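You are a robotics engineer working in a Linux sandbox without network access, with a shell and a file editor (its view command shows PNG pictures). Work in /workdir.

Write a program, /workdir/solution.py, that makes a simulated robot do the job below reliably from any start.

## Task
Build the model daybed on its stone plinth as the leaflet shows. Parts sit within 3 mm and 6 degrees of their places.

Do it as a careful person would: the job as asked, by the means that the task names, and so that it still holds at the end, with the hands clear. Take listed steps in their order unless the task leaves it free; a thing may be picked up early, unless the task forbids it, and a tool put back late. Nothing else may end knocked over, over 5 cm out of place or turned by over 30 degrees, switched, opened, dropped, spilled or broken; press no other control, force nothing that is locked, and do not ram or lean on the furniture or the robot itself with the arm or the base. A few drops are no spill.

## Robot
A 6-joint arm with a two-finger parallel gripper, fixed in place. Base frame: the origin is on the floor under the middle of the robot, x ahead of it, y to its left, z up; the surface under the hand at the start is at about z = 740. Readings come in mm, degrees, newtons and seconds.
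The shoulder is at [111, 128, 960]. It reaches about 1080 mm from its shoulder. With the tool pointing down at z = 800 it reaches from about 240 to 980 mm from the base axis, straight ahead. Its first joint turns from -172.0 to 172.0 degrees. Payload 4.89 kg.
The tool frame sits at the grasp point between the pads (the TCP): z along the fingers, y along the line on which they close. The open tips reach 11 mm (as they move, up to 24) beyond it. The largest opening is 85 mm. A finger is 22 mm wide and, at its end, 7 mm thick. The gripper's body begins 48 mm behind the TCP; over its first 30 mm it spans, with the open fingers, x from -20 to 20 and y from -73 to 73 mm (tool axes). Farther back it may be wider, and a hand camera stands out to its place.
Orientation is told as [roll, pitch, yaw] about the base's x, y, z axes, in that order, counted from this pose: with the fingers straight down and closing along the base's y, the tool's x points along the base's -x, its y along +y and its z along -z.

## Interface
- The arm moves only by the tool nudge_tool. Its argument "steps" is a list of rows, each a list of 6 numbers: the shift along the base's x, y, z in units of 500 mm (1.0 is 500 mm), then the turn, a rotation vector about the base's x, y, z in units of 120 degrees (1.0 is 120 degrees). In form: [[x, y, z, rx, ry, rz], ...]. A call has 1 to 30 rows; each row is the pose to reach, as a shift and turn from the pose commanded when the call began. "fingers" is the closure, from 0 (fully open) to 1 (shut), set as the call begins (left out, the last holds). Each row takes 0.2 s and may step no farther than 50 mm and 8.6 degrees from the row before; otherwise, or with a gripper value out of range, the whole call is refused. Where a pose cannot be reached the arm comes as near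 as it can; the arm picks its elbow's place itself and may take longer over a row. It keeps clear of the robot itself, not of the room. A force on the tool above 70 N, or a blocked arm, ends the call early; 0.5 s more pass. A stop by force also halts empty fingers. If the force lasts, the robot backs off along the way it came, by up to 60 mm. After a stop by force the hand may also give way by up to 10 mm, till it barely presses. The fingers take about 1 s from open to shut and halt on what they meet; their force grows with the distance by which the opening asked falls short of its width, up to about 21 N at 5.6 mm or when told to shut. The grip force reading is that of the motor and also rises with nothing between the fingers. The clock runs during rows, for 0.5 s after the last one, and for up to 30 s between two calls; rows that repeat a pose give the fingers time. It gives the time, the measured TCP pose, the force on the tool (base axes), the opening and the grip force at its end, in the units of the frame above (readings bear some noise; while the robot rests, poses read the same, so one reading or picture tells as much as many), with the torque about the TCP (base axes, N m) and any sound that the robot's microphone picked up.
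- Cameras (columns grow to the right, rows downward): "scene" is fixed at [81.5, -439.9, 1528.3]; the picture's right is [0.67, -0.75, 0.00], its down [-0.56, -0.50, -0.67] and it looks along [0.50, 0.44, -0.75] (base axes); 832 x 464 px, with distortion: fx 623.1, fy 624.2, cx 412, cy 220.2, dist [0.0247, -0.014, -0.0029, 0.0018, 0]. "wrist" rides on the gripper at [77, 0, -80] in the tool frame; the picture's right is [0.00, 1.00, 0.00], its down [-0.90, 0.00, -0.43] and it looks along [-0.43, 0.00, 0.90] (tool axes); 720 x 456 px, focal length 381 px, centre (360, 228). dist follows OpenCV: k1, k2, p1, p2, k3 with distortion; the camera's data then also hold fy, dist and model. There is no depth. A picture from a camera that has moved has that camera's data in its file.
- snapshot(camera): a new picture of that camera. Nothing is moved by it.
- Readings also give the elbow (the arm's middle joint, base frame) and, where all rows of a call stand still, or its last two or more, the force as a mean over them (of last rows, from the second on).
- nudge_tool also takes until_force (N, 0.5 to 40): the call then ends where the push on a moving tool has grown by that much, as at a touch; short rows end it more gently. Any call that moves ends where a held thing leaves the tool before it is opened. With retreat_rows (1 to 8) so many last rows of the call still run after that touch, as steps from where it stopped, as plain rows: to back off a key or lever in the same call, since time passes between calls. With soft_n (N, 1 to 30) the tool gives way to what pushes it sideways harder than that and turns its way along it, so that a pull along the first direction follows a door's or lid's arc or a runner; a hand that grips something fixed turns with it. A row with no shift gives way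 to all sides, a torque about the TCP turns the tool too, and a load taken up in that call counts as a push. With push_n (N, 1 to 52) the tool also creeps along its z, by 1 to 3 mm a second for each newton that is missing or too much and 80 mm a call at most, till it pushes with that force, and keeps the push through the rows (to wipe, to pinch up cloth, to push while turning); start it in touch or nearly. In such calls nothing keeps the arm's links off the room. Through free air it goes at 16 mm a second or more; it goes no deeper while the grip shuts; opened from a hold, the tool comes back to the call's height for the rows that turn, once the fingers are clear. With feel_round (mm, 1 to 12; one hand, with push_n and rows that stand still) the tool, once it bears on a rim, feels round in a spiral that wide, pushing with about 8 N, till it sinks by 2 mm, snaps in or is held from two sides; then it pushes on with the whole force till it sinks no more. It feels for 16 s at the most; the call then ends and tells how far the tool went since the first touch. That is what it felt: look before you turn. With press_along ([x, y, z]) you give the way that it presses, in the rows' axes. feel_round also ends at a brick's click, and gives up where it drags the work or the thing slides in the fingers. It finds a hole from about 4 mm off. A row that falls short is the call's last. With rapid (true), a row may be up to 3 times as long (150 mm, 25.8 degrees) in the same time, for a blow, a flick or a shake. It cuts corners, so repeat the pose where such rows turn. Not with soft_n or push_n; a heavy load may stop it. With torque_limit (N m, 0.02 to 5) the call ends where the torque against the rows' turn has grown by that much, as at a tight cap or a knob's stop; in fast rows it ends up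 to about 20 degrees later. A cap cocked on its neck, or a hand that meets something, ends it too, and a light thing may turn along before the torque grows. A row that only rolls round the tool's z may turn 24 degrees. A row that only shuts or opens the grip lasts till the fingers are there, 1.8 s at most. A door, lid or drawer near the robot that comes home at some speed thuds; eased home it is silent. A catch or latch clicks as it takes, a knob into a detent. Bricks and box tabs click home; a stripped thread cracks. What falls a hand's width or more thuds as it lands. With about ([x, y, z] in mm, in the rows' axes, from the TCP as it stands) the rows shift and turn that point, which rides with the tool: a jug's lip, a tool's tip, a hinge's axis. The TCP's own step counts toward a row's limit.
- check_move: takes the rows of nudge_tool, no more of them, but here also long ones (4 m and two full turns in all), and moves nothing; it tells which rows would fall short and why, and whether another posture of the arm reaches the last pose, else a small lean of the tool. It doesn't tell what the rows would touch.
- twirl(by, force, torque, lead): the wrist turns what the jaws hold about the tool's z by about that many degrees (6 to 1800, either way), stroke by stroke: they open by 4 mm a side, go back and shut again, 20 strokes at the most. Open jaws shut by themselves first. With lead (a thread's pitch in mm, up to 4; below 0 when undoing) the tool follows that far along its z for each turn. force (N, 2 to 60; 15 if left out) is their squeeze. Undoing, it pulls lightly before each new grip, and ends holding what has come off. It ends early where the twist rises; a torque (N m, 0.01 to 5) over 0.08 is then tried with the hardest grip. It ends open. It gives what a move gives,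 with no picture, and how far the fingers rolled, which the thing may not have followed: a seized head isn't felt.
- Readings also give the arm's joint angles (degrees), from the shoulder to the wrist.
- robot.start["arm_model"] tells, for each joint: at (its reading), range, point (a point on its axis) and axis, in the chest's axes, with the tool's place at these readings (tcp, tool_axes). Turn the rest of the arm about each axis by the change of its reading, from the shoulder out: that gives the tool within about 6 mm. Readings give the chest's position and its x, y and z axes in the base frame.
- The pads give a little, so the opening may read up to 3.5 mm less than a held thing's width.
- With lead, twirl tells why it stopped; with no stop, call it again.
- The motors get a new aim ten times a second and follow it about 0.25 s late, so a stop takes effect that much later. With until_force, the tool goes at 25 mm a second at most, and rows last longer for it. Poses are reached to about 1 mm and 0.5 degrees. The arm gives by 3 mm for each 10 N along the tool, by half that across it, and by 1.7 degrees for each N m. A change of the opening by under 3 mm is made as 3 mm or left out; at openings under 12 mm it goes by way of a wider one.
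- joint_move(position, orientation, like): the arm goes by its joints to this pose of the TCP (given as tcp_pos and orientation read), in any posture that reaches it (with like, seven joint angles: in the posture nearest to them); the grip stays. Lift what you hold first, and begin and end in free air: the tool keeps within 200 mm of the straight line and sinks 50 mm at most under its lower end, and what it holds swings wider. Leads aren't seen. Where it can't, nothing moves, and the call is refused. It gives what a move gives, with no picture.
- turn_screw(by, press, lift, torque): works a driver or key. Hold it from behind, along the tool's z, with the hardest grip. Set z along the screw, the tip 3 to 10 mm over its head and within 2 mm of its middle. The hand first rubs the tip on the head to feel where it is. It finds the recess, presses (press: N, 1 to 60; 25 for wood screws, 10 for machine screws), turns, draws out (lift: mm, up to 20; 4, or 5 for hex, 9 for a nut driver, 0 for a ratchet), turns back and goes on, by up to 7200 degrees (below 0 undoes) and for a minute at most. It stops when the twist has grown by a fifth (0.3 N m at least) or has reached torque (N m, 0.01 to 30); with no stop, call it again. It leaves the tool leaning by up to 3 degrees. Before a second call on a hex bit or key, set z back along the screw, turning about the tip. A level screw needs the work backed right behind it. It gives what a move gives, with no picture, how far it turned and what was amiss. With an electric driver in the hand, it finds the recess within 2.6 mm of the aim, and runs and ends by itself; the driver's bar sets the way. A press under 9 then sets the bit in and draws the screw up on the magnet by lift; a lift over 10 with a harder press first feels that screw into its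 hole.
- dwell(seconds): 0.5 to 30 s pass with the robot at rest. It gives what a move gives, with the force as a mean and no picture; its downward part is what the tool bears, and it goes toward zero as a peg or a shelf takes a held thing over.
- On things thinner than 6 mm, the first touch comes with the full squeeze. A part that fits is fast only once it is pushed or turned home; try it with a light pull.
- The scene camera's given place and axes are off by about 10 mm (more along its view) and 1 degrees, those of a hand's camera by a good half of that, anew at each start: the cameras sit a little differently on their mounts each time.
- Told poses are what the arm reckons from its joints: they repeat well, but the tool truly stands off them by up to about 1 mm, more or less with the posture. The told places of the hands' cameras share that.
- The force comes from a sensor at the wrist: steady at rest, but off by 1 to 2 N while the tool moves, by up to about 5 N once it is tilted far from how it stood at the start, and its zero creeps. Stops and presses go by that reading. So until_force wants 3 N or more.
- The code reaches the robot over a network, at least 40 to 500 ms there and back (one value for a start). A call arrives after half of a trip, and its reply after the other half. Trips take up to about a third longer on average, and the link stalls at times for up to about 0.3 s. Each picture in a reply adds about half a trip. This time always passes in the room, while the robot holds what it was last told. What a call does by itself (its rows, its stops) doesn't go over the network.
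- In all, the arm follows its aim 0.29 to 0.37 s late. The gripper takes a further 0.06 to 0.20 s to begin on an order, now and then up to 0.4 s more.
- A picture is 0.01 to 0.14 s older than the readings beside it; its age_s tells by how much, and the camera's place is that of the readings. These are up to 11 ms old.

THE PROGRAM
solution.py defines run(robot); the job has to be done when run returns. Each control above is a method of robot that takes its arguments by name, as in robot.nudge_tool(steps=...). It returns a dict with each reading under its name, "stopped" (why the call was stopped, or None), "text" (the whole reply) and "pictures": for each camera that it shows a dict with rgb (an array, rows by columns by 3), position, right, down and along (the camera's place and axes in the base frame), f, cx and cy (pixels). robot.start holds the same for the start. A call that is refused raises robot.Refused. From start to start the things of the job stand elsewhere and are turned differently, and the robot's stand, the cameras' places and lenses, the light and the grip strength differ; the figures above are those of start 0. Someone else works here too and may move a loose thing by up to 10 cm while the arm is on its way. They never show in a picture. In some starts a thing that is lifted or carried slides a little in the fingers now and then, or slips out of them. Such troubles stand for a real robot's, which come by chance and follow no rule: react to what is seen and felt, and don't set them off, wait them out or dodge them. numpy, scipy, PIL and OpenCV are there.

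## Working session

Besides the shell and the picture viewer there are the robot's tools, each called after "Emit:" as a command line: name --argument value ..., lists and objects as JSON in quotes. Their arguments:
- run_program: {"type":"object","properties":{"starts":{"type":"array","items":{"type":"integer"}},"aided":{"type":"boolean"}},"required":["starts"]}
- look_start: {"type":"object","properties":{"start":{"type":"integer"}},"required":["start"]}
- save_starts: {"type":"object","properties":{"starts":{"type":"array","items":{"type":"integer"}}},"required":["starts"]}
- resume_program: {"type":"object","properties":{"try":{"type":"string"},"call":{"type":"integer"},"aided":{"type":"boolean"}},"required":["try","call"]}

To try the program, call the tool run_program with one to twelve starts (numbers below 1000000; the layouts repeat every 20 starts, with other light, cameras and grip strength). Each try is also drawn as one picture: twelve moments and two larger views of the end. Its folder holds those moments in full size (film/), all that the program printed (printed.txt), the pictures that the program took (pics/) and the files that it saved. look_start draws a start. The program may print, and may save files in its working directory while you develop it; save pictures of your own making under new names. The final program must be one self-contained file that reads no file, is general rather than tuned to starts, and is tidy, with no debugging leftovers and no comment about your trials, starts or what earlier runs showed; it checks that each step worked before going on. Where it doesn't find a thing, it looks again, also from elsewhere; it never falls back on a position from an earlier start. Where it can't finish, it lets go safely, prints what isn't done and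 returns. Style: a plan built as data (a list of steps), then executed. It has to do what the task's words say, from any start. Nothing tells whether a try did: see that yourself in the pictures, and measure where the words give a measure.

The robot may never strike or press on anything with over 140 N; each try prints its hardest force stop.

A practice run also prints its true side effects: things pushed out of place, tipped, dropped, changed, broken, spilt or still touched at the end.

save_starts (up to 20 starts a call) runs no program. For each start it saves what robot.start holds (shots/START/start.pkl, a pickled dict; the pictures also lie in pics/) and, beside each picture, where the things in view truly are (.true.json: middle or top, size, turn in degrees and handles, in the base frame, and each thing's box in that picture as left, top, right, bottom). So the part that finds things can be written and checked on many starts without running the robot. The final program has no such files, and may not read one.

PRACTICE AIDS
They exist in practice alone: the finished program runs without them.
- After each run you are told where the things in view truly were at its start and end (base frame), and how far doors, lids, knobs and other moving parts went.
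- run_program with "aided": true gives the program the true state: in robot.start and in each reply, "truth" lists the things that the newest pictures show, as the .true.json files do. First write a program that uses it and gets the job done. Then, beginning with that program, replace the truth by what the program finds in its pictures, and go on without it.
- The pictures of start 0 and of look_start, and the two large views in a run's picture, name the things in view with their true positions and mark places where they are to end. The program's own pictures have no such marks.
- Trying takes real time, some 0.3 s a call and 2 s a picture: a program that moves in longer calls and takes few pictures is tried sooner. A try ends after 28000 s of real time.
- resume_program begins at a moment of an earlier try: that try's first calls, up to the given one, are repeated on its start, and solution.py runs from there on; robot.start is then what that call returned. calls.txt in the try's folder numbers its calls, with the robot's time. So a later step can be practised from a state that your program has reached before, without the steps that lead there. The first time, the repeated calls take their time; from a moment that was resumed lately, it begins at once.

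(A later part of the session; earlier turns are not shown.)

View /workdir/w/a.png

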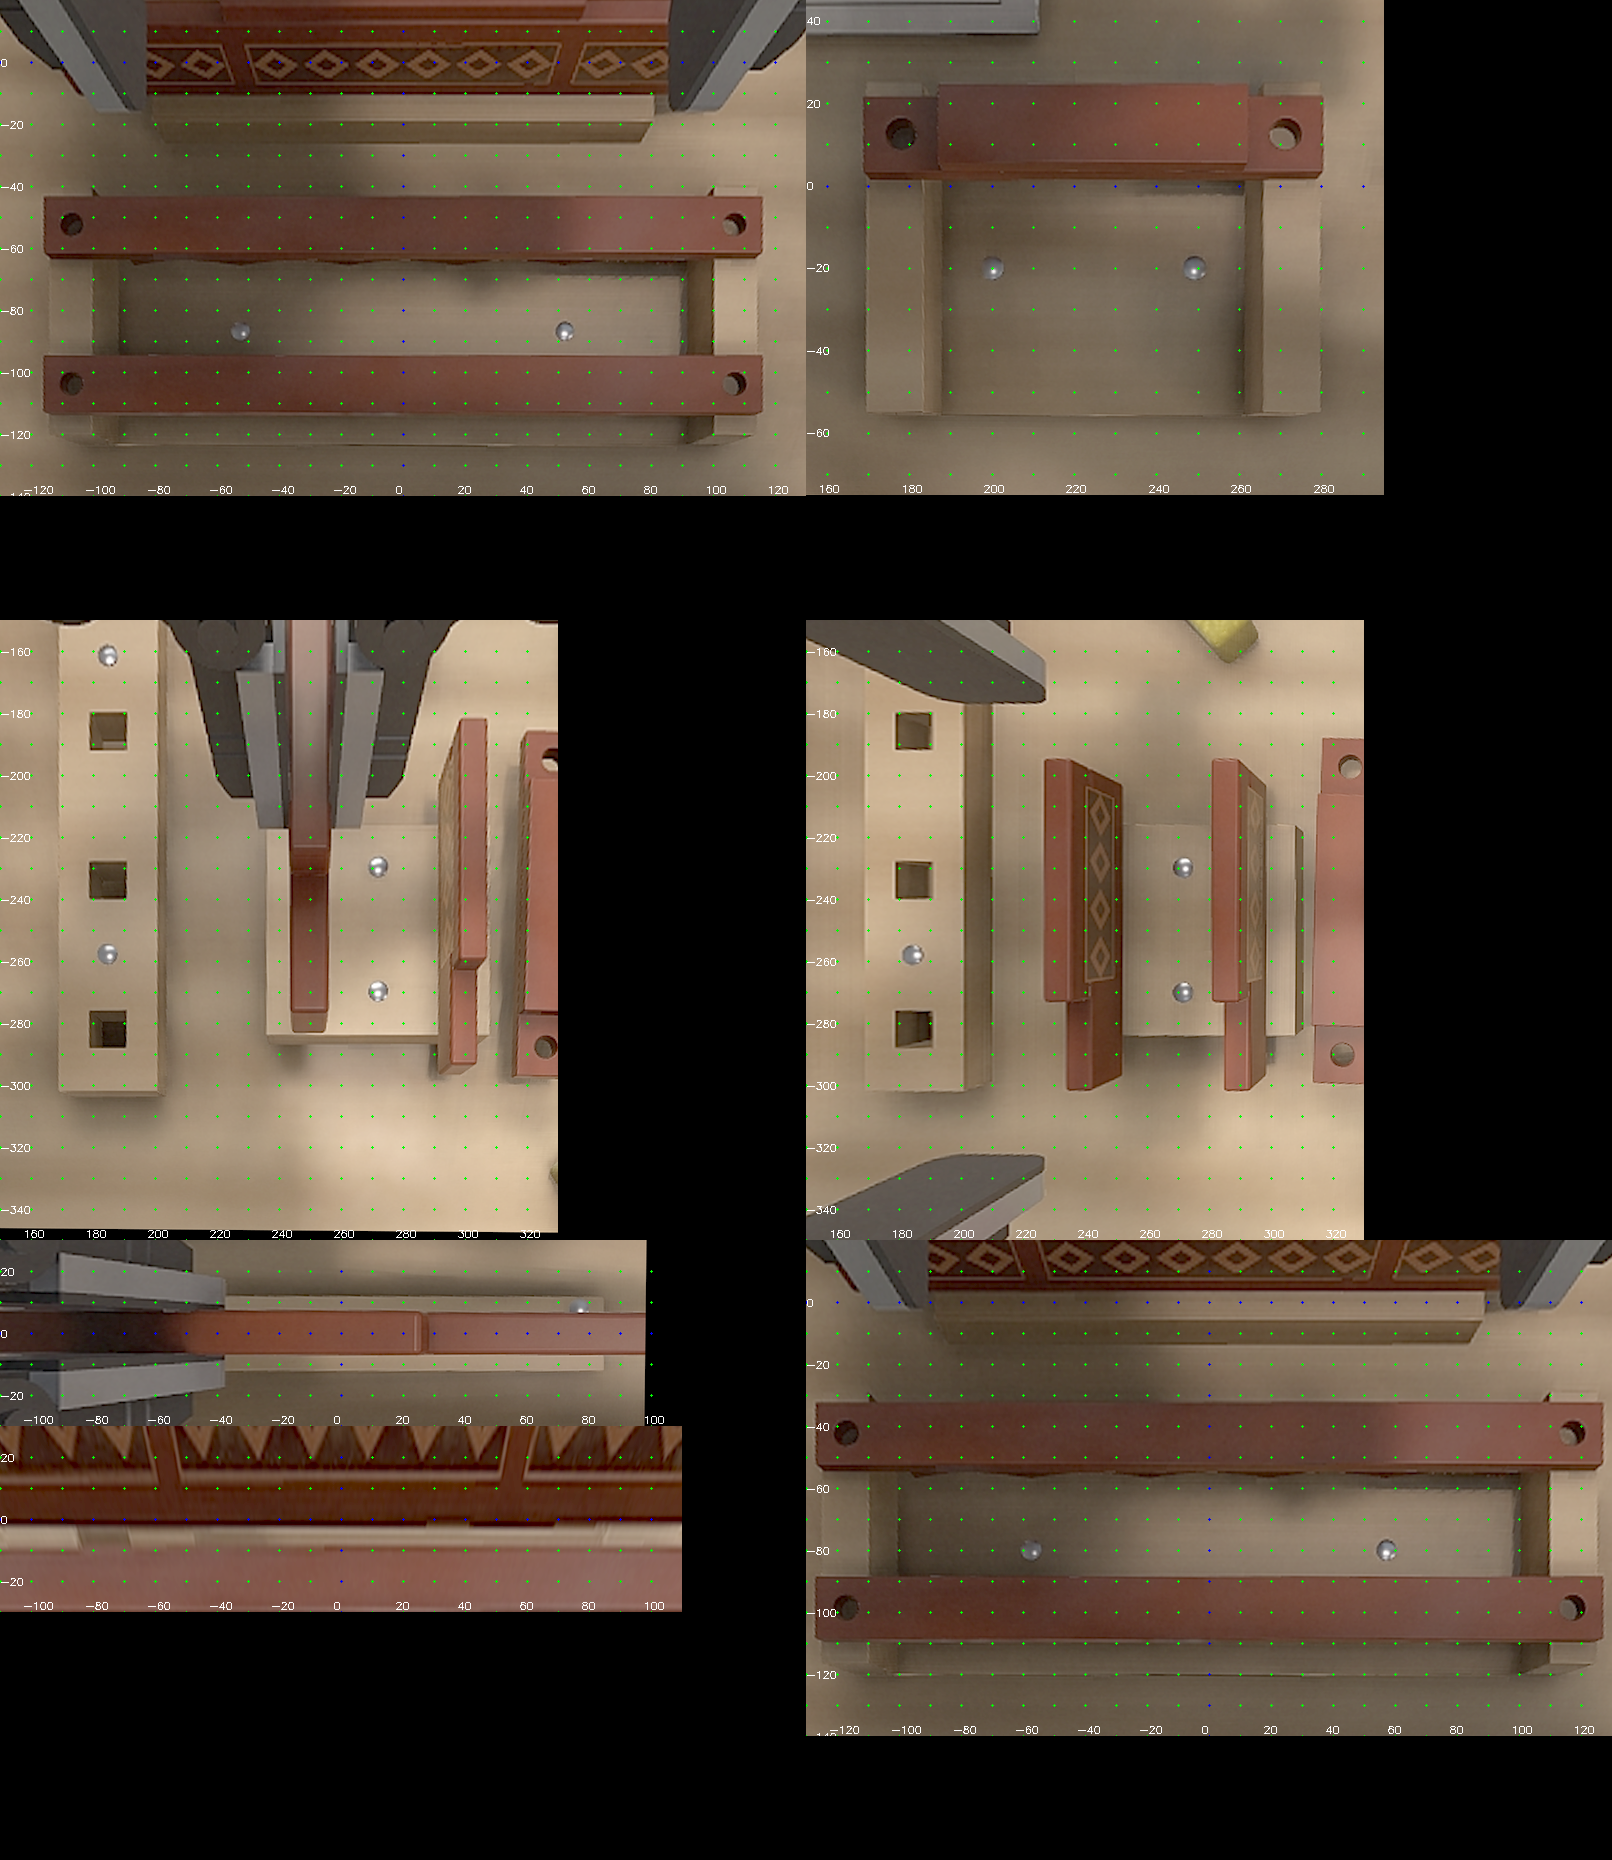

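```bash
cd /workdir && ls && wc -l src/*.py w/*.py && cat src/a_head.py src/b_solid.py
```

```text
build.sh
pics
runs
shots
solution.py
src
start0
w
   91 src/a_head.py
  131 src/b_solid.py
   60 src/c_parts.py
  262 src/d_vision.py
  140 src/e_arm.py
   33 w/base.py
   30 w/cal0.py
   52 w/dev.py
   29 w/e1.py
   21 w/exp_head.py
   18 w/geo.py
   15 w/mont.py
   11 w/t.py
  893 total
"""Builds the model daybed on its plinth, step by step as the leaflet shows.

Every part has a solid model. The hand camera is calibrated on the plinth, the parts are found by
fitting their models to pictures, and each grip and path is checked against what stands around.
Lengths are in mm, angles in degrees, and a pose is a 4 x 4 matrix.
"""
import itertools
from dataclasses import dataclass, field

import cv2
import numpy as np
from scipy import ndimage
from scipy.spatial import ConvexHull
from scipy.spatial.transform import Rotation

TABLE = 740.0
X, Y, Z = np.eye(3)
DOWN = np.diag([-1.0, 1.0, -1.0])


# ---------------------------------------------------------------- poses

def unit(v):
    v = np.asarray(v, float)
    return v / np.maximum(np.linalg.norm(v, axis=-1, keepdims=True), 1e-12)


def turn(axis, degrees):
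    return rotation(np.asarray(axis, float) * np.radians(degrees))


def rotation(vector):
    return cv2.Rodrigues(np.asarray(vector, float))[0]


def rotation_vector(R):
    return Rotation.from_matrix(R).as_rotvec()


def pose(p=(0, 0, 0), R=None):
    T = np.eye(4)
    T[:3, 3] = p
    if R is not None:
        T[:3, :3] = R
    return T


def inverse(T):
    return pose(-T[:3, :3].T @ T[:3, 3], T[:3, :3].T)


def carry(T, points):
    return points @ T[:3, :3].T + T[:3, 3]


def shifted(T, by):
    return pose(T[:3, 3] + by, T[:3, :3])


def stepped(T, step):
    """T after a shift and a turn (radians) about its own origin, both in the outer frame."""
    return pose(T[:3, 3] + step[:3], rotation(step[3:]) @ T[:3, :3])


def step_between(A, B):
    return np.r_[B[:3, 3] - A[:3, 3], rotation_vector(B[:3, :3] @ A[:3, :3].T)]


def apart(A, B):
    """Distance and angle between two poses."""
    cosine = (np.trace(B[:3, :3] @ A[:3, :3].T) - 1) / 2
    return np.linalg.norm(B[:3, 3] - A[:3, 3]), np.degrees(np.arccos(np.clip(cosine, -1, 1)))


def bearing(v):
    return np.degrees(np.arctan2(v[1], v[0]))


def heading(degrees):
    return np.array([np.cos(np.radians(degrees)), np.sin(np.radians(degrees)), 0.0])


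def wrapped(degrees):
    return (degrees + 180) % 360 - 180


def slope(v):
    """Angle between a direction and the upward one."""
    return np.degrees(np.arccos(np.clip(v[2], -1, 1)))


# ---------------------------------------------------------------- solids

WOOD, CLOTH, YELLOW, STONE, PLAIN = range(5)


class Piece:
    """A convex piece of a solid. On a rounded one only the outline counts as an edge."""

    def __init__(self, corners, colour=WOOD, rounded=False):
        corners = np.array(corners, float)
        hull = ConvexHull(corners)
        _, first, face = np.unique(np.round(hull.equations, 4) + 0.0, axis=0, return_index=True,
                                   return_inverse=True)
        face = face.ravel()
        self.normals, self.offsets = hull.equations[first, :3], -hull.equations[first, 3]
        self.corners, self.colour, self.rounded = corners[hull.vertices], colour, rounded
        self.triangles = corners[hull.simplices]
        self.edges = []
        for i, (triangle, neighbours) in enumerate(zip(hull.simplices, hull.neighbors)):
            for k, j in enumerate(neighbours):
                if i < j and face[i] != face[j]:
                    bend = self.normals[face[i]] @ self.normals[face[j]]
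                    self.edges.append((*corners[np.delete(triangle, k)], rounded and bend > 0.5))


def box(x, y, z, **more):
    return Piece(list(itertools.product(x, y, z)), **more)


def both(half):
    return -half, half


def stack(*levels, **more):
    """The hull of flat outlines, each given with its height."""
    return Piece([(x, y, z) for outline, z in levels for x, y in outline], **more)


def oblong(hx, hy, x=0.0, y=0.0):
    return [(x - hx, y - hy), (x + hx, y - hy), (x + hx, y + hy), (x - hx, y + hy)]


def circle(radius, x=0.0, y=0.0, sides=12):
    return [(x, y) + radius * heading(a)[:2] for a in (np.arange(sides) + 0.5) * 360 / sides]


def soft_oblong(hx, hy, radius, sides=3):
    return [np.array([sx * (hx - radius), sy * (hy - radius)]) + radius * heading(a)[:2] * (sx, sy)
            for sx in (-1, 1) for sy in (-1, 1) for a in np.linspace(0, 90, sides + 1)]


def rim(outline, z):
    return np.array([(x, y, z) for x, y in outline])


def along(a, b, spacing):
    n = max(1, int(round(np.linalg.norm(b - a) / spacing)))
    return a + (b - a) * ((np.arange(n) + 0.5) / n)[:, None]


class Solid:
    """A union of convex pieces, with the rims of its holes drawn on it."""

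    def __init__(self, pieces, rims=(), spacing=2.0):
        self.pieces, self.rims, self.spacing = pieces, rims, spacing
        self.normals = np.vstack([p.normals for p in pieces]).astype(np.float32)
        self.offsets = np.concatenate([p.offsets for p in pieces]).astype(np.float32)
        self.starts = np.cumsum([0] + [len(p.offsets) for p in pieces[:-1]])
        self.colours = np.array([p.colour for p in pieces])
        self.corners = np.vstack([p.corners for p in pieces])
        self.low, self.high = self.corners.min(0), self.corners.max(0)
        self.middle = (self.low + self.high) / 2
        self.radius = np.linalg.norm(self.corners - self.middle, axis=1).max()
        self.made = {}

    def distance(self, points):
        """Signed distance from the solid; short of the true one off its corners."""
        heights = self.normals @ points.T.astype(np.float32) - self.offsets[:, None]
        ends = [*self.starts[1:], len(heights)]
        return np.min([heights[a:b].max(0) for a, b in zip(self.starts, ends)], axis=0)

    def hits(self, points, eye, through=False):
        """For each piece and point: does the piece lie between the point and the eye?"""
        height = self.normals @ points.T.astype(np.float32)
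        room = self.offsets[:, None] - (0.0 if through else 0.08) - height
        rate = (self.normals @ eye.astype(np.float32))[:, None] - height
        t = room / np.where(np.abs(rate) < 1e-6, 1e-6, rate)
        inward = rate < -1e-6
        entry, leave = np.where(inward, t, -np.inf), np.where(inward, np.inf, t)
        ends = [*self.starts[1:], len(t)]
        entry = np.array([entry[a:b].max(0) for a, b in zip(self.starts, ends)])
        leave = np.array([leave[a:b].min(0) for a, b in zip(self.starts, ends)])
        return (entry < leave) & (entry < 1) & (through | (leave > 0.002))

    def edge_samples(self):
        """Points on the true edges, their directions, and which are rounded or rims."""
        if 'edges' not in self.made:
            rows = [(p, unit(b - a), soft, False) for piece in self.pieces
                    for a, b, soft in piece.edges for p in along(a, b, self.spacing)]
            points, tangents = (np.array([r[i] for r in rows]) for i in (0, 1))
            u = unit(np.cross(tangents, (0.31, 0.57, 0.76)))
            v = np.cross(tangents, u)
            ring = [self.distance(points + 0.3 * (np.cos(a) * u + np.sin(a) * v)) < 0
                    for a in np.arange(72) * np.pi / 36 + 0.013]
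            filled = np.sum(ring, axis=0)
            _, first = np.unique(np.round(points / (0.6 * self.spacing)), axis=0, return_index=True)
            rows = [rows[i] for i in sorted(first) if filled[i] < 66 and abs(filled[i] - 36) > 1]
            rows += [(p, unit(b - a), False, True) for loop in self.rims
                     for a, b in zip(loop, np.roll(loop, 1, axis=0))
                     for p in along(a, b, min(self.spacing, 1.5))]
            self.made['edges'] = tuple(np.array(column) for column in zip(*rows))
        return self.made['edges']

    def skin(self, spacing):
        """Points spread over the surface."""
        if spacing not in self.made:
            points = []
            for piece in self.pieces:
                for a, b, c in piece.triangles:
                    longest = max(np.linalg.norm(e) for e in (b - a, c - a, c - b))
                    n = int(2 * longest / spacing) + 1
                    i, j = np.nonzero(np.add.outer(np.arange(n + 1), np.arange(n + 1)) <= n)
                    points.append(a + np.outer(i / n, b - a) + np.outer(j / n, c - a))
            points = np.vstack(points)
            points = points[self.distance(points) > -0.5]
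            points = points[np.argsort(-np.linalg.norm(points - self.middle, axis=1))]
            _, first = np.unique(np.floor(points / spacing + 0.37), axis=0, return_index=True)
            self.made[spacing] = points[first]
        return self.made[spacing]
```

```bash
cd /workdir && cat src/c_parts.py src/d_vision.py
```

```text
# ---------------------------------------------------------------- the kit

PIN_X, PIN_Y = 104.0, 45.0
PINS = [(x, y) for x in both(PIN_X) for y in both(PIN_Y)]


def tenon(hx, hy, x=0.0):
    return stack((oblong(hx - 1, hy - 1, x), 0), (oblong(hx, hy, x), 1.5), (oblong(hx, hy, x), 10))


def valance(half, arcs, top):
    """The scalloped board under an apron."""
    span = 2 * half / arcs
    pieces = [box(both(half), both(3), (3.6, top))]
    for x in np.linspace(-half, half, arcs + 1):
        ends = [(np.clip(x + dx, -half, half), z) for dx, z in ((0, 0), (-0.3 * span, 3.6), (0.3 * span, 3.6))]
        pieces.append(Piece([(px, y, z) for px, z in ends for y in both(3)]))
    return pieces


def padded(hx, hy, height, colour, x=0.0, bevel=1.2):
    def outline(inset):
        return [p + (x, 0) for p in soft_oblong(hx - inset, hy - inset, 1.5, 1)]
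    return stack((outline(bevel), 0), (outline(0), bevel), (outline(0), height - bevel),
                 (outline(bevel), height), colour=colour, rounded=True)


PLINTH = Solid([box(both(130), both(70), (0, 16), colour=STONE)],
               [rim(oblong(5.5, 5.5, x, y), 16) for x, y in PINS], spacing=3.0)
LEG = Solid([tenon(5, 5),
             stack((oblong(9, 9), 10), (oblong(9, 9), 14), (oblong(7, 7), 17)),
             stack((oblong(7, 7), 17), (oblong(9, 9), 27), (oblong(9, 9), 40)),
             stack((circle(3.05), 40), (circle(3.05), 58), (circle(1.5), 61), rounded=True)], spacing=1.0)
SHORT_APRON = Solid([box(both(54), both(9), (12, 17)), box(both(35.5), both(9), (17, 22)),
                     *valance(35, 3, 12)],
                    [rim(circle(3.6, x), z) for x in both(PIN_Y) for z in (12, 17)], spacing=1.5)
LONG_APRON = Solid([box(both(113), both(9), (17, 22)), *valance(94, 5, 17)],
                   [rim(circle(3.6, x), z) for x in both(PIN_X) for z in (17, 22)])
FRAME = Solid([box(both(115), (s * 38, s * 56), (0, 12)) for s in (-1, 1)]
              + [box((s * 97, s * 115), both(38), (0, 12)) for s in (-1, 1)]
              + [box((x - 7, x + 7), both(38), (0, 8)) for x in (-62, 0, 62)],
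              [rim(circle(3.6, x, y), 12) for x, y in PINS]
              + [rim(oblong(12.5, 3, x, 47), 12) for x in both(55)]
              + [rim(oblong(3, 20.5, x, -5), 12) for x in both(106)], spacing=3.0)
RED_PAD, YELLOW_PAD = (Solid([padded(96.5, 18.5, 12, colour)], spacing=3.0) for colour in (CLOTH, YELLOW))
BOLSTER = Solid([stack(*[(oblong(hx, 7.7 - inset, x), z) for inset, z in ((1.8, 0), (0, 2), (0, 12.8), (1.8, 14.8))],
                       colour=colour, rounded=True)
                 for hx, x, colour in ((6.3, -28.3, YELLOW), (22, 0, CLOTH), (6.3, 28.3, YELLOW))],
                spacing=1.5)
CUSHION = Solid([stack(*[(soft_oblong(half, half, 7.5), z) for half, z in ((15.5, 0), (17.3, 7), (16.5, 13.6))],
                       colour=YELLOW, rounded=True)], spacing=1.5)
LOW_TABLE = Solid([box(both(35), both(23), (20, 24)), box(both(33), both(21), (14, 20))]
                  + [stack((oblong(3, 3, x, y), 0), (oblong(3, 3, x, y), 14))
                     for x in both(30) for y in both(18)], spacing=1.5)
BACKREST = Solid([box(both(110), both(4), (10, 39)), box(both(52), both(4), (39, 45)),
                  tenon(12, 2.5, -55), tenon(12, 2.5, 55)])
ARMREST = Solid([box(both(47), both(4), (10, 27)), box((-20, 47), both(4), (27, 36)), tenon(20, 2.5)],
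                spacing=1.5)


# ---------------------------------------------------------------- the hand's shape

def tip_reach(gap):
    """How far the finger tips stand beyond the TCP at an opening."""
    return np.sqrt(57.5 ** 2 - (gap / 2 - 5.5) ** 2) - 33.0


def finger_pieces(gap):
    h, e = gap / 2, tip_reach(gap)
    knuckle = (np.interp(gap, (0, 25, 55, 85), (48, 57, 58, 59.5)),
               np.interp(gap, (0, 25, 55, 85), (-61.5, -66.6, -75, -84)))

    def link(side, a, b, radius, half):
        ends = [p for end in (a, b) for p in circle(radius, *end, sides=6)]
        return Piece([(x, side * y, z) for x in both(half) for y, z in ends], PLAIN)

    pieces = []
    for side in (-1, 1):
        pieces += [box(both(11), (side * h, side * (h + 7)), (e - 38, e), colour=PLAIN),
                   box(both(9), (side * (h + 7), side * (h + 13.5)), (e - 40, e - 5), colour=PLAIN),
                   link(side, (h + 8, e - 45), (h + 24, e - 49), 7.5, 15),
                   link(side, (h + 24, e - 49), knuckle, 7.5, 15),
                   link(side, (h + 8, e - 45), (13, -80), 7.0, 19.5)]
    return pieces


# ---------------------------------------------------------------- pictures

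MOUNT = pose((77, 0, -80), turn(Z, 90) @ turn(X, -25.46))


def chroma(rgb):
    smooth = cv2.GaussianBlur(rgb.astype(np.float32), (0, 0), 0.8) + 4
    log = np.log(smooth)
    return log[..., 0] - log[..., 1], log[..., 1] - log[..., 2], smooth[..., 0]


def table_chroma(rgb):
    """The table's tint in a picture: it stands for the camera's colour cast."""
    a, b, red = chroma(rgb)
    like = (a > 0.08) & (a < 0.42) & (b > 0.18) & (b < 0.5) & (b > 0.85 * a) & (red > 60)
    return (np.median(a[like]), np.median(b[like])) if like.sum() > 2000 else (0.22, 0.32)


def ramp(value, low, high):
    return np.clip((value - low) / (high - low), 0, 1)


class Camera:
    """What is known of the hand camera: its true seat relative to the told one, and its tint."""

    def __init__(self, tint):
        self.seat, self.tint, self.zoom = np.eye(4), tint, 1.0


class View:
    """A picture with its place, sorted into the colours of the kit."""

    def __init__(self, picture, camera, gap=None):
        axes = np.array([picture['right'], picture['down'], picture['along']]).T
        self.told = pose(picture['position'], Rotation.from_matrix(axes).as_matrix())
        self.camera, self.gap, self.rgb = camera, gap, picture['rgb']
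        self.f = np.array([picture['f'], picture.get('fy', picture['f'])])
        self.centre = np.array([picture['cx'], picture['cy']]) - 0.5
        self.size = np.array(self.rgb.shape[1::-1])
        self.offset = np.eye(4)
        self.smooth = cv2.GaussianBlur(self.rgb.astype(np.float32), (0, 0), 0.6)
        a, b, red = chroma(self.rgb)
        a, b = a - camera.tint[0], b - camera.tint[1]
        self.colours = cv2.merge([
            ramp(a - 0.6 * b, 0.09, 0.2) * ramp(a, -0.02, 0.05),
            ramp(0.6 * b - a, 0.14, 0.24) * ramp(b, 0.08, 0.16),
            ramp(-a, 0.2, 0.26) * ramp(0.6 * b - a, 0.06, 0.12) * ramp(-b, 0, 0.1) * ramp(red, 25, 40)])
        self.mask_hand()

    @property
    def place(self):
        return self.offset @ self.told @ self.camera.seat

    @property
    def tool(self):
        return self.told @ inverse(MOUNT)

    def project(self, points):
        T = self.place
        local = (points - T[:3, 3]) @ T[:3, :3]
        depth = np.maximum(local[:, 2], 1.0)
        return local[:, :2] / depth[:, None] * self.f * self.camera.zoom + self.centre, local[:, 2]

    def paint(self, image, pieces, T, value=1):
        for piece in pieces:
            uv, depth = self.project(carry(T, piece.corners))
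            if depth.min() > 5:
                outline = cv2.convexHull(np.round(np.clip(uv, -4000, 4000) * 8).astype(np.int32))
                cv2.fillConvexPoly(image, outline, value, shift=3)
        return image

    def mask_hand(self, margin=5):
        hidden = np.zeros(self.rgb.shape[:2], np.uint8)
        if self.gap is not None:
            self.paint(hidden, finger_pieces(self.gap), self.offset @ self.tool)
            hidden = cv2.dilate(hidden, np.ones((2 * margin + 1,) * 2, np.uint8))
        hidden[:3], hidden[-3:], hidden[:, :3], hidden[:, -3:] = 1, 1, 1, 1
        self.free = hidden == 0

    def shows(self, uv):
        u, v = np.clip(np.round(uv), 0, self.size - 1).astype(int).T
        return self.free[v, u]


# ---------------------------------------------------------------- fitting models to pictures

CHANNEL = np.array([0, 0, 1, 2, -1])


@dataclass
class Edges:
    """The edge samples of a solid that a view shows; the normals of an outline point outward."""
    points: np.ndarray
    uv: np.ndarray
    normal: np.ndarray
    outline: np.ndarray
    rim: np.ndarray
    channel: np.ndarray


def seen_edges(solid, T, view, others=(), pitch=2.5):
    eye = view.place[:3, 3]
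    local_eye = carry(inverse(T), eye)
    points, tangents, rounded, rims = solid.edge_samples()
    stride = max(1, int(pitch * np.linalg.norm(local_eye - solid.middle) / view.f[0] / solid.spacing))
    index = np.arange(0, len(points), stride)
    uv, depth = view.project(carry(T, points[index]))
    index = index[view.shows(uv) & (depth > 20)]
    across = np.cross(tangents[index], unit(local_eye - points[index]))
    index = index[np.linalg.norm(across, axis=1) > 0.3]
    if len(index) < 4:
        return None
    index = index[~solid.hits(points[index], local_eye).any(0)]
    for other, place in others:
        if len(index):
            back = inverse(place)
            index = index[~other.hits(carry(back @ T, points[index]), carry(back, eye)).any(0)]
    if len(index) < 4:
        return None
    p = points[index]
    across = unit(np.cross(tangents[index], local_eye - p))
    ahead, behind = (solid.hits(p + s * across, local_eye, through=True) for s in (0.25, -0.25))
    outline = (ahead.any(0) != behind.any(0)) & ~rims[index]
    across[ahead.any(0) & outline] *= -1
    channel = CHANNEL[solid.colours[(ahead | behind).argmax(0)]]
    world = carry(T, p)
    uv = view.project(world)[0]
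    run = unit(view.project(carry(T, p + 0.2 * tangents[index]))[0] - uv)
    normal = np.c_[-run[:, 1], run[:, 0]]
    normal *= np.sign(((view.project(carry(T, p + 0.2 * across))[0] - uv) * normal).sum(1))[:, None]
    keep = outline | ~rounded[index]
    return Edges(world[keep], uv[keep], normal[keep], outline[keep], rims[index][keep], channel[keep])


def profiles(image, edges, steps):
    grid = (edges.uv[:, None] + steps[None, :, None] * edges.normal[:, None]).astype(np.float32)
    return cv2.remap(image, grid[..., 0], grid[..., 1], cv2.INTER_LINEAR,
                     borderMode=cv2.BORDER_REPLICATE)


def match_edges(edges, view, reach):
    """How far along its normal each sample finds an edge in the picture, and how clear that is."""
    pace = 0.5 if reach < 6 else 1.0
    pad = int(2 / pace)
    n = int(np.ceil(reach / pace))
    steps = np.arange(-n - pad, n + pad + 1) * pace
    rows = np.arange(len(edges.uv))
    shade = profiles(view.smooth, edges, steps)
    k = int(1 / pace)
    change = np.linalg.norm(shade[:, 2 * k:] - shade[:, :-2 * k], axis=2)
    change = change[:, pad - k - 1:change.shape[1] - (pad - k - 1)]
    level = np.linalg.norm(shade[:, 2 * pad:] + shade[:, :-2 * pad], axis=2) / 2
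    before, here, after = change[:, :-2], change[:, 1:-1], change[:, 2:]
    contrast = here / (level + 40)
    clear = (here >= before) * (here > after) * ramp(contrast, 0.03, 0.14)
    own = profiles(view.colours, edges, steps)[rows, :, np.maximum(edges.channel, 0)]
    inside, outside = own[:, :-2 * pad], own[:, 2 * pad:]
    coloured = (edges.outline & (edges.channel >= 0))[:, None]
    if reach < 6:
        clear *= np.where(coloured, (0.25 + 0.75 * inside) * (1 - 0.5 * outside), 0.6)
    else:
        clear *= np.where(coloured, inside * (1 - outside), 0.3 * edges.rim[:, None])
    steps = steps[pad:-pad]
    best = (clear * (1 + contrast) * np.exp(-(steps / reach) ** 2)).argmax(1)
    a, b, c = before[rows, best], here[rows, best], after[rows, best]
    found = steps[best] + pace * np.clip(0.5 * (a - c) / np.minimum(a - 2 * b + c, -1e-6), -0.5, 0.5)
    return found, clear[rows, best] * view.shows(edges.uv + found[:, None] * edges.normal)


def pull(edges, view):
    """How each sample's place along its normal changes as its point moves (px per mm)."""
    T = view.place
    local = (edges.points - T[:3, 3]) @ T[:3, :3]
    scaled = edges.normal * view.f * view.camera.zoom / local[:, 2:]
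    return np.c_[scaled, -(scaled * local[:, :2]).sum(1) / local[:, 2]] @ T[:3, :3].T


def solve(J, found, weight, scale, prior, wanted):
    """A robust least-squares step; the prior pulls it toward the wanted one."""
    step = np.zeros(J.shape[1])
    for width in (2.0, 1.4, 1.0, 1.0):
        w = weight / (1 + ((found - J @ step) / (width * scale)) ** 2) ** 2
        information = (J * w[:, None]).T @ J
        step = np.linalg.solve(information + prior, J.T @ (w * found) + prior @ wanted)
    return step, information


def stiffness(shift, angle):
    """The prior for spreads along (mm) and about (degrees) the three axes."""
    return np.diag(1 / np.r_[np.ones(3) * shift, np.radians(np.ones(3) * angle)] ** 2)


LOOSE = stiffness(30, 30)
LEVEL = stiffness((30, 30, 0.5), (0.1, 0.1, 30))


def fit(solid, T, views, prior=LOOSE, reaches=(8, 6, 4, 3, 2, 2), others=(), anchor=None):
    """Moves a model till its edges lie on those in the views."""
    anchor = T if anchor is None else anchor
    for reach in reaches:
        rows = []
        for view in views:
            edges = seen_edges(solid, T, view, others, pitch=max(2.5, 0.6 * reach))
            if edges is not None and len(edges.uv):
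                g = pull(edges, view)
                J = np.c_[g, np.cross(edges.points - T[:3, 3], g)]
                rows.append((J, *match_edges(edges, view, reach)))
        if not rows:
            break
        J, found, weight = (np.concatenate(column) for column in zip(*rows))
        step, _ = solve(J, found, weight * 2 / reach ** 2, 0.45 * reach, prior, step_between(T, anchor))
        T = stepped(T, step)
    return T


def calibrate(camera, views, plinth, reaches):
    """Fits the camera's seat and the plinth's pose together. Returns that pose and the misfit (px)."""
    prior = np.diag(np.r_[np.diag(stiffness(30, (0.3, 0.3, 30))), np.diag(stiffness(10, 2))])
    for reach in reaches:
        rows = []
        for view in views:
            edges = seen_edges(PLINTH, plinth, view)
            if edges is not None:
                C, g = view.place, pull(edges, view)
                own, local = g @ C[:3, :3], carry(inverse(C), edges.points)
                J = np.c_[g, np.cross(edges.points - plinth[:3, 3], g), -own, -np.cross(local, own)]
                rows.append((J, *match_edges(edges, view, reach)))
        J, found, weight = (np.concatenate(column) for column in zip(*rows))
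        step, _ = solve(J, found, weight * 2 / reach ** 2, 0.45 * reach, prior, np.zeros(12))
        plinth = stepped(plinth, step[:6])
        camera.seat = camera.seat @ pose(step[6:9], rotation(step[9:]))
        for view in views:
            view.mask_hand()
    return plinth, np.sqrt(np.average((found - J @ step) ** 2, weights=weight + 1e-9))
```

```bash
cd /workdir && cat src/e_arm.py w/dev.py w/exp_head.py; cat build.sh
```

```text
# ---------------------------------------------------------------- the arm

class Trouble(Exception):
    """Something did not go as planned; the step may be tried again."""


class Kinematics:
    """Joint angles of the arm, elbow up, for stacks of tool poses."""

    def __init__(self, start):
        model = start['arm_model']
        points = np.array(model['point']) + start['chest position']
        self.base = points[0]
        side = np.array(model['axis'][1])

        def in_plane(v):
            return np.linalg.norm(v - side * (v @ side))

        self.upper, self.fore = in_plane(points[3] - points[1]), in_plane(points[4] - points[3])
        self.offset = (points[5] - points[0]) @ side
        to_tcp = np.array(model['tcp']) + start['chest position'] - points[5]
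        self.wrist, self.hand = abs(to_tcp @ model['axis'][5]), abs(to_tcp @ model['axis'][6])

    def solve(self, poses):
        """Angles (swing, shoulder, elbow, pitch, bend, roll) and the middles of the wrist's links."""
        x, z = poses[:, :3, 0], poses[:, :3, 2]
        centre = poses[:, :3, 3] - self.hand * z
        c = centre - self.base
        flat = np.maximum(np.hypot(c[:, 0], c[:, 1]), self.offset + 1)
        swing = np.arctan2(c[:, 1], c[:, 0]) - np.arcsin(self.offset / flat)
        out = np.c_[np.cos(swing), np.sin(swing), 0 * swing]
        side = np.cross(Z, out)
        u = unit(np.cross(z, side))
        w = c - self.wrist * u
        r, h = (w * out).sum(1), w[:, 2]
        cosine = (r ** 2 + h ** 2 - self.upper ** 2 - self.fore ** 2) / (2 * self.upper * self.fore)
        elbow = np.arccos(np.clip(cosine, -1, 1))
        shoulder = np.arctan2(r, h) - np.arctan2(self.fore * np.sin(elbow),
                                                 self.upper + self.fore * np.cos(elbow))
        pitch = shoulder + elbow + np.pi / 2 - np.arctan2((u * out).sum(1), u[:, 2])
        bend = np.arccos(np.clip((z * side).sum(1), -1, 1))
        roll = np.arctan2(-(x * np.cross(z, u)).sum(1), -(x * u).sum(1))
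        second = centre - self.wrist * u
        links = np.stack([centre, second, second - (self.offset - 7) * side], axis=1)
        return np.degrees(np.c_[swing, shoulder, elbow, pitch, bend, roll]), links, r

    def reaches(self, poses):
        q, _, out = self.solve(poses)
        return ((q[:, 2] > 12) & (q[:, 2] < 150) & (q[:, 3] > -50) & (q[:, 3] < 225) & (out > 110)
                & (np.abs(q[:, 4] - 90) < 68) & (np.abs(q[:, 5]) < 169) & (np.abs(q[:, 0]) < 150))


def leaning(axis):
    """The shortest turn from straight down to this tool axis."""
    normal = np.cross(-Z, axis)
    return rotation(unit(normal) * np.arctan2(np.linalg.norm(normal), -axis[2]))


def yaw_of(T):
    return bearing((leaning(T[:3, 2]).T @ T[:3, :3] @ DOWN)[:, 0])


def upright(p, yaw, tilt=0.0):
    """A tool pose whose camera looks toward the yaw; a tilt leans the fingers that way too."""
    return pose(p, turn(Z, yaw) @ turn(Y, -tilt) @ DOWN)


def straight(A, B, pace=46.0, swing=7.8):
    step = step_between(A, B)
    n = int(np.ceil(max(np.linalg.norm(step[:3]) / pace, np.degrees(np.linalg.norm(step[3:])) / swing, 1)))
    return [stepped(A, step * (i + 1) / n) for i in range(n)]


class Arm:
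    """Sends poses to the robot and keeps its last readings."""

    def __init__(self, robot):
        self.robot, self.kin = robot, Kinematics(robot.start)
        self.read(robot.start)
        self.aim, self.opening = self.pose, self.gap
        self.camera = Camera(table_chroma(robot.start['pictures']['wrist']['rgb']))
        self.biases = []

    def read(self, reply):
        self.reply, self.gap = reply, reply['finger_gap']
        self.force = np.array(reply.get('mean force', reply['force']), float)
        R = Rotation.from_euler('xyz', reply['orientation'], degrees=True).as_matrix() @ DOWN
        self.pose = pose(reply['tcp_pos'], R)

    def follow(self, poses, opening=None, **options):
        """Goes through the poses. False if a call was stopped or fell short."""
        if opening is not None:
            self.opening = float(np.clip(opening, 0, 85.3))
            options['fingers'] = 1 - self.opening / 85.3
        for first in range(0, len(poses), 30):
            batch = poses[first:first + 30]
            steps = [step_between(self.aim, T) for T in batch]
            rows = [[*map(float, s[:3] / 500), *map(float, np.degrees(s[3:]) / 120)] for s in steps]
            self.read(self.robot.nudge_tool(steps=rows, **options))
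            self.aim = batch[-1]
            distance, angle = apart(self.pose, self.aim)
            if self.reply['stopped'] or distance > 4 or angle > 2:
                self.aim = self.pose
                return False
        return True

    def line(self, T, pace=46.0, rest=0, **options):
        return self.follow(straight(self.aim, T, pace) + [T] * rest, **options)

    def swing(self, A, B):
        """Poses from A to B that roll the wrist the way round that its joint allows."""
        rolls = self.kin.solve(np.array([A, B]))[0]
        first, last = yaw_of(A), yaw_of(B)
        last += 360 * np.round((first + np.diff(rolls[:, 0] - rolls[:, 5])[0] - last) / 360)
        lean = np.degrees(np.arccos(np.clip(A[:3, 2] @ B[:3, 2], -1, 1)))
        n = int(np.ceil(max(apart(A, B)[0] / 44, np.hypot(last - first, 1.2 * lean) / 7.0, 1)))
        poses = []
        for t in np.arange(1, n + 1) / n:
            axis = unit(A[:3, 2] * (1 - t) + B[:3, 2] * t)
            poses.append(pose(A[:3, 3] * (1 - t) + B[:3, 3] * t,
                              leaning(axis) @ turn(Z, first + t * (last - first)) @ DOWN))
        return [T for a, b in zip([A] + poses, poses) for T in straight(a, b, 48, 8.3)]

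    def look(self):
        """A picture from the hand. Its told place is brought into the frame of the tool's readings."""
        view = View(self.robot.snapshot(camera='wrist')['pictures']['wrist'], self.camera, self.gap)
        bias = view.tool[:3, 3] - self.pose[:3, 3]
        self.biases.append(bias)
        view.told = shifted(view.told, -(bias + np.mean(self.biases[-25:], axis=0)) / 2)
        view.mask_hand()
        return view


def aimed(point, distance, azimuth, elevation, seat=np.eye(4)):
    """The tool pose at which the camera looks at a point."""
    T = upright((0, 0, 0), azimuth, 90 - elevation - 25.46)
    camera = T @ MOUNT @ seat
    return shifted(T, point - distance * camera[:3, 2] - camera[:3, 3])


import glob,os,pickle,sys,json,time
_here=os.path.dirname(os.path.abspath(__file__)) if '__file__' in globals() else '/workdir/w'
_src=''.join(open(f).read() for f in sorted(glob.glob('/workdir/src/*.py')))
open('/tmp/lib_all.py','w').write(_src)
exec(compile(_src,'/tmp/lib_all.py','exec'),globals())
np.set_printoptions(precision=2,suppress=True,linewidth=160)
def gam(im,g=0.7): return (255*(np.clip(im,0,255)/255.)**g).astype(np.uint8)
def montage(ims,cols,path='/workdir/w/a.png'):
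    h=max(i.shape[0] for i in ims); w=max(i.shape[1] for i in ims)
    ims=[cv2.copyMakeBorder(i,0,h-i.shape[0],0,w-i.shape[1],0) for i in ims]
    while len(ims)%cols: ims.append(ims[0]*0)
    cv2.imwrite(path,np.vstack([np.hstack(ims[i:i+cols]) for i in range(0,len(ims),cols)]))
def overlay(view,items,size=480,pad=12,draw=True):
    """items: list of (solid,T); crop round the first"""
    s,T=items[0]
    uv,_=view.project(carry(T,s.corners)); lo=uv.min(0)-pad; hi=uv.max(0)+pad
    lo=np.maximum(lo,0); hi=np.minimum(hi,view.size)
    if (hi<=lo+4).any(): return np.zeros((size,size,3),np.uint8)
    k=size/max(hi-lo)
    M=np.array([[k,0,-lo[0]*k],[0,k,-lo[1]*k]])
    im=cv2.warpAffine(gam(view.rgb[:,:,::-1]),M,tuple(int(v) for v in (hi-lo)*k),flags=cv2.INTER_CUBIC)
    for s,T in items if draw else []:
        e=seen_edges(s,T,view)
        if e is None: continue
        for p,o in zip(e.uv,e.outline):
            cv2.circle(im,tuple(int(round(v*16)) for v in (p-lo)*k),14,(0,255,0) if o else (255,200,0),-1,cv2.LINE_AA,4)
    return im
def ortho(view,T,x,y,k=10,grid=5):
    """the plane z=0 of T, k px per mm"""
    gx,gy=np.meshgrid(np.arange(x[0],x[1],1/k),np.arange(y[1],y[0],-1/k))
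    uv,_=view.project(carry(T,np.c_[gx.ravel(),gy.ravel(),0*gx.ravel()]))
    uv=uv.reshape(*gx.shape,2).astype(np.float32)
    im=gam(cv2.remap(np.ascontiguousarray(view.rgb[:,:,::-1]),uv[...,0],uv[...,1],cv2.INTER_CUBIC),0.55)
    for a in np.arange(np.ceil(x[0]/grid)*grid,x[1],grid):
        for b in np.arange(np.ceil(y[0]/grid)*grid,y[1],grid):
            cv2.circle(im,(int(round((a-x[0])*k)),int(round((y[1]-b)*k))),1,(0,255,0) if a and b else (255,0,0),-1)
        if a%(2*grid)==0: cv2.putText(im,'%d'%a,(int((a-x[0])*k)-8,im.shape[0]-3),0,.35,(255,255,255))
    for b in np.arange(np.ceil(y[0]/grid)*grid,y[1],grid):
        if b%(2*grid)==0: cv2.putText(im,'%d'%b,(0,int((y[1]-b)*k)+4),0,.35,(255,255,255))
    return im
def mkview(d,cam):
    T=d['told']; v=View(dict(rgb=d['rgb'],position=T[:3,3],right=T[:3,0],down=T[:3,1],along=T[:3,2],f=380.8,cx=360.,cy=228.),cam,d['gap']); return v
def loadrun(name,P):
    L=pickle.load(open(glob.glob(f'/workdir/runs/{name}*/log.pkl')[0],'rb'))
    cam=Camera(table_chroma(L[0][1]['rgb'])); D={}
    for t,d in L: D.setdefault(t,[]).append(mkview(d,cam) if 'told' in d else d)
    P,r=calibrate(cam,D['cal'],P,(14,10,8,4,3,2,2))
    print('cal',P[:3,3],cam.seat[:3,3],np.degrees(rotation_vector(cam.seat[:3,:3])),r)
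    for k in D:
        for v in D[k]:
            if isinstance(v,View): v.mask_hand()
    return D,cam,P
import pickle
class Rec:
    def __init__(s,A): s.A=A; s.L=[]
    def snap(s,tag):
        v=s.A.look(); s.L.append((tag,dict(rgb=v.rgb,told=v.told,gap=v.gap))); return v
    def scene(s,tag):
        s.L.append((tag,dict(s.A.robot.snapshot(camera='scene')['pictures']['scene'],tool=s.A.pose)))
    def go(s,T,h=930,**kw):
        A=s.A; a=A.aim
        a2=shifted(a,Z*max(0,h-a[2,3])); b=shifted(T,Z*max(0,h-T[2,3]))
        path=straight(a,a2)+A.swing(a2,b)+straight(b,T)+[T]
        if not A.kin.reaches(np.array(path[-3:])).all(): print('unreach',T[:3,3].round(),A.kin.solve(T[None])[0].round()); return False
        ok=A.follow(path,**kw)
        if not ok: print('short',T[:3,3].round(),A.pose[:3,3],A.reply['joint angles'],A.reply['text'][-200:])
        return ok
    def view(s,c,d,az,el,tag):
        if s.go(aimed(np.array(c,float),d,az,el)): s.snap(tag)
    def cal(s,c):
        for yaw,t,h in ((0,0,900),(100,0,900),(90,-20,880),(0,25,900),(-90,0,880),(-90,-20,900)):
            T=upright((0,0,0),yaw,-t); s.go(shifted(T,np.array([*c,756])-T[:3,2]*(h-756)),h=860); s.snap('cal')
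    def save(s): pickle.dump(s.L,open('log.pkl','wb'))
#!/bin/sh
# build.sh [extra files appended]
cd /workdir; cat src/*.py "$@" > solution.py; python3 -c "import ast;ast.parse(open('solution.py').read())"
```

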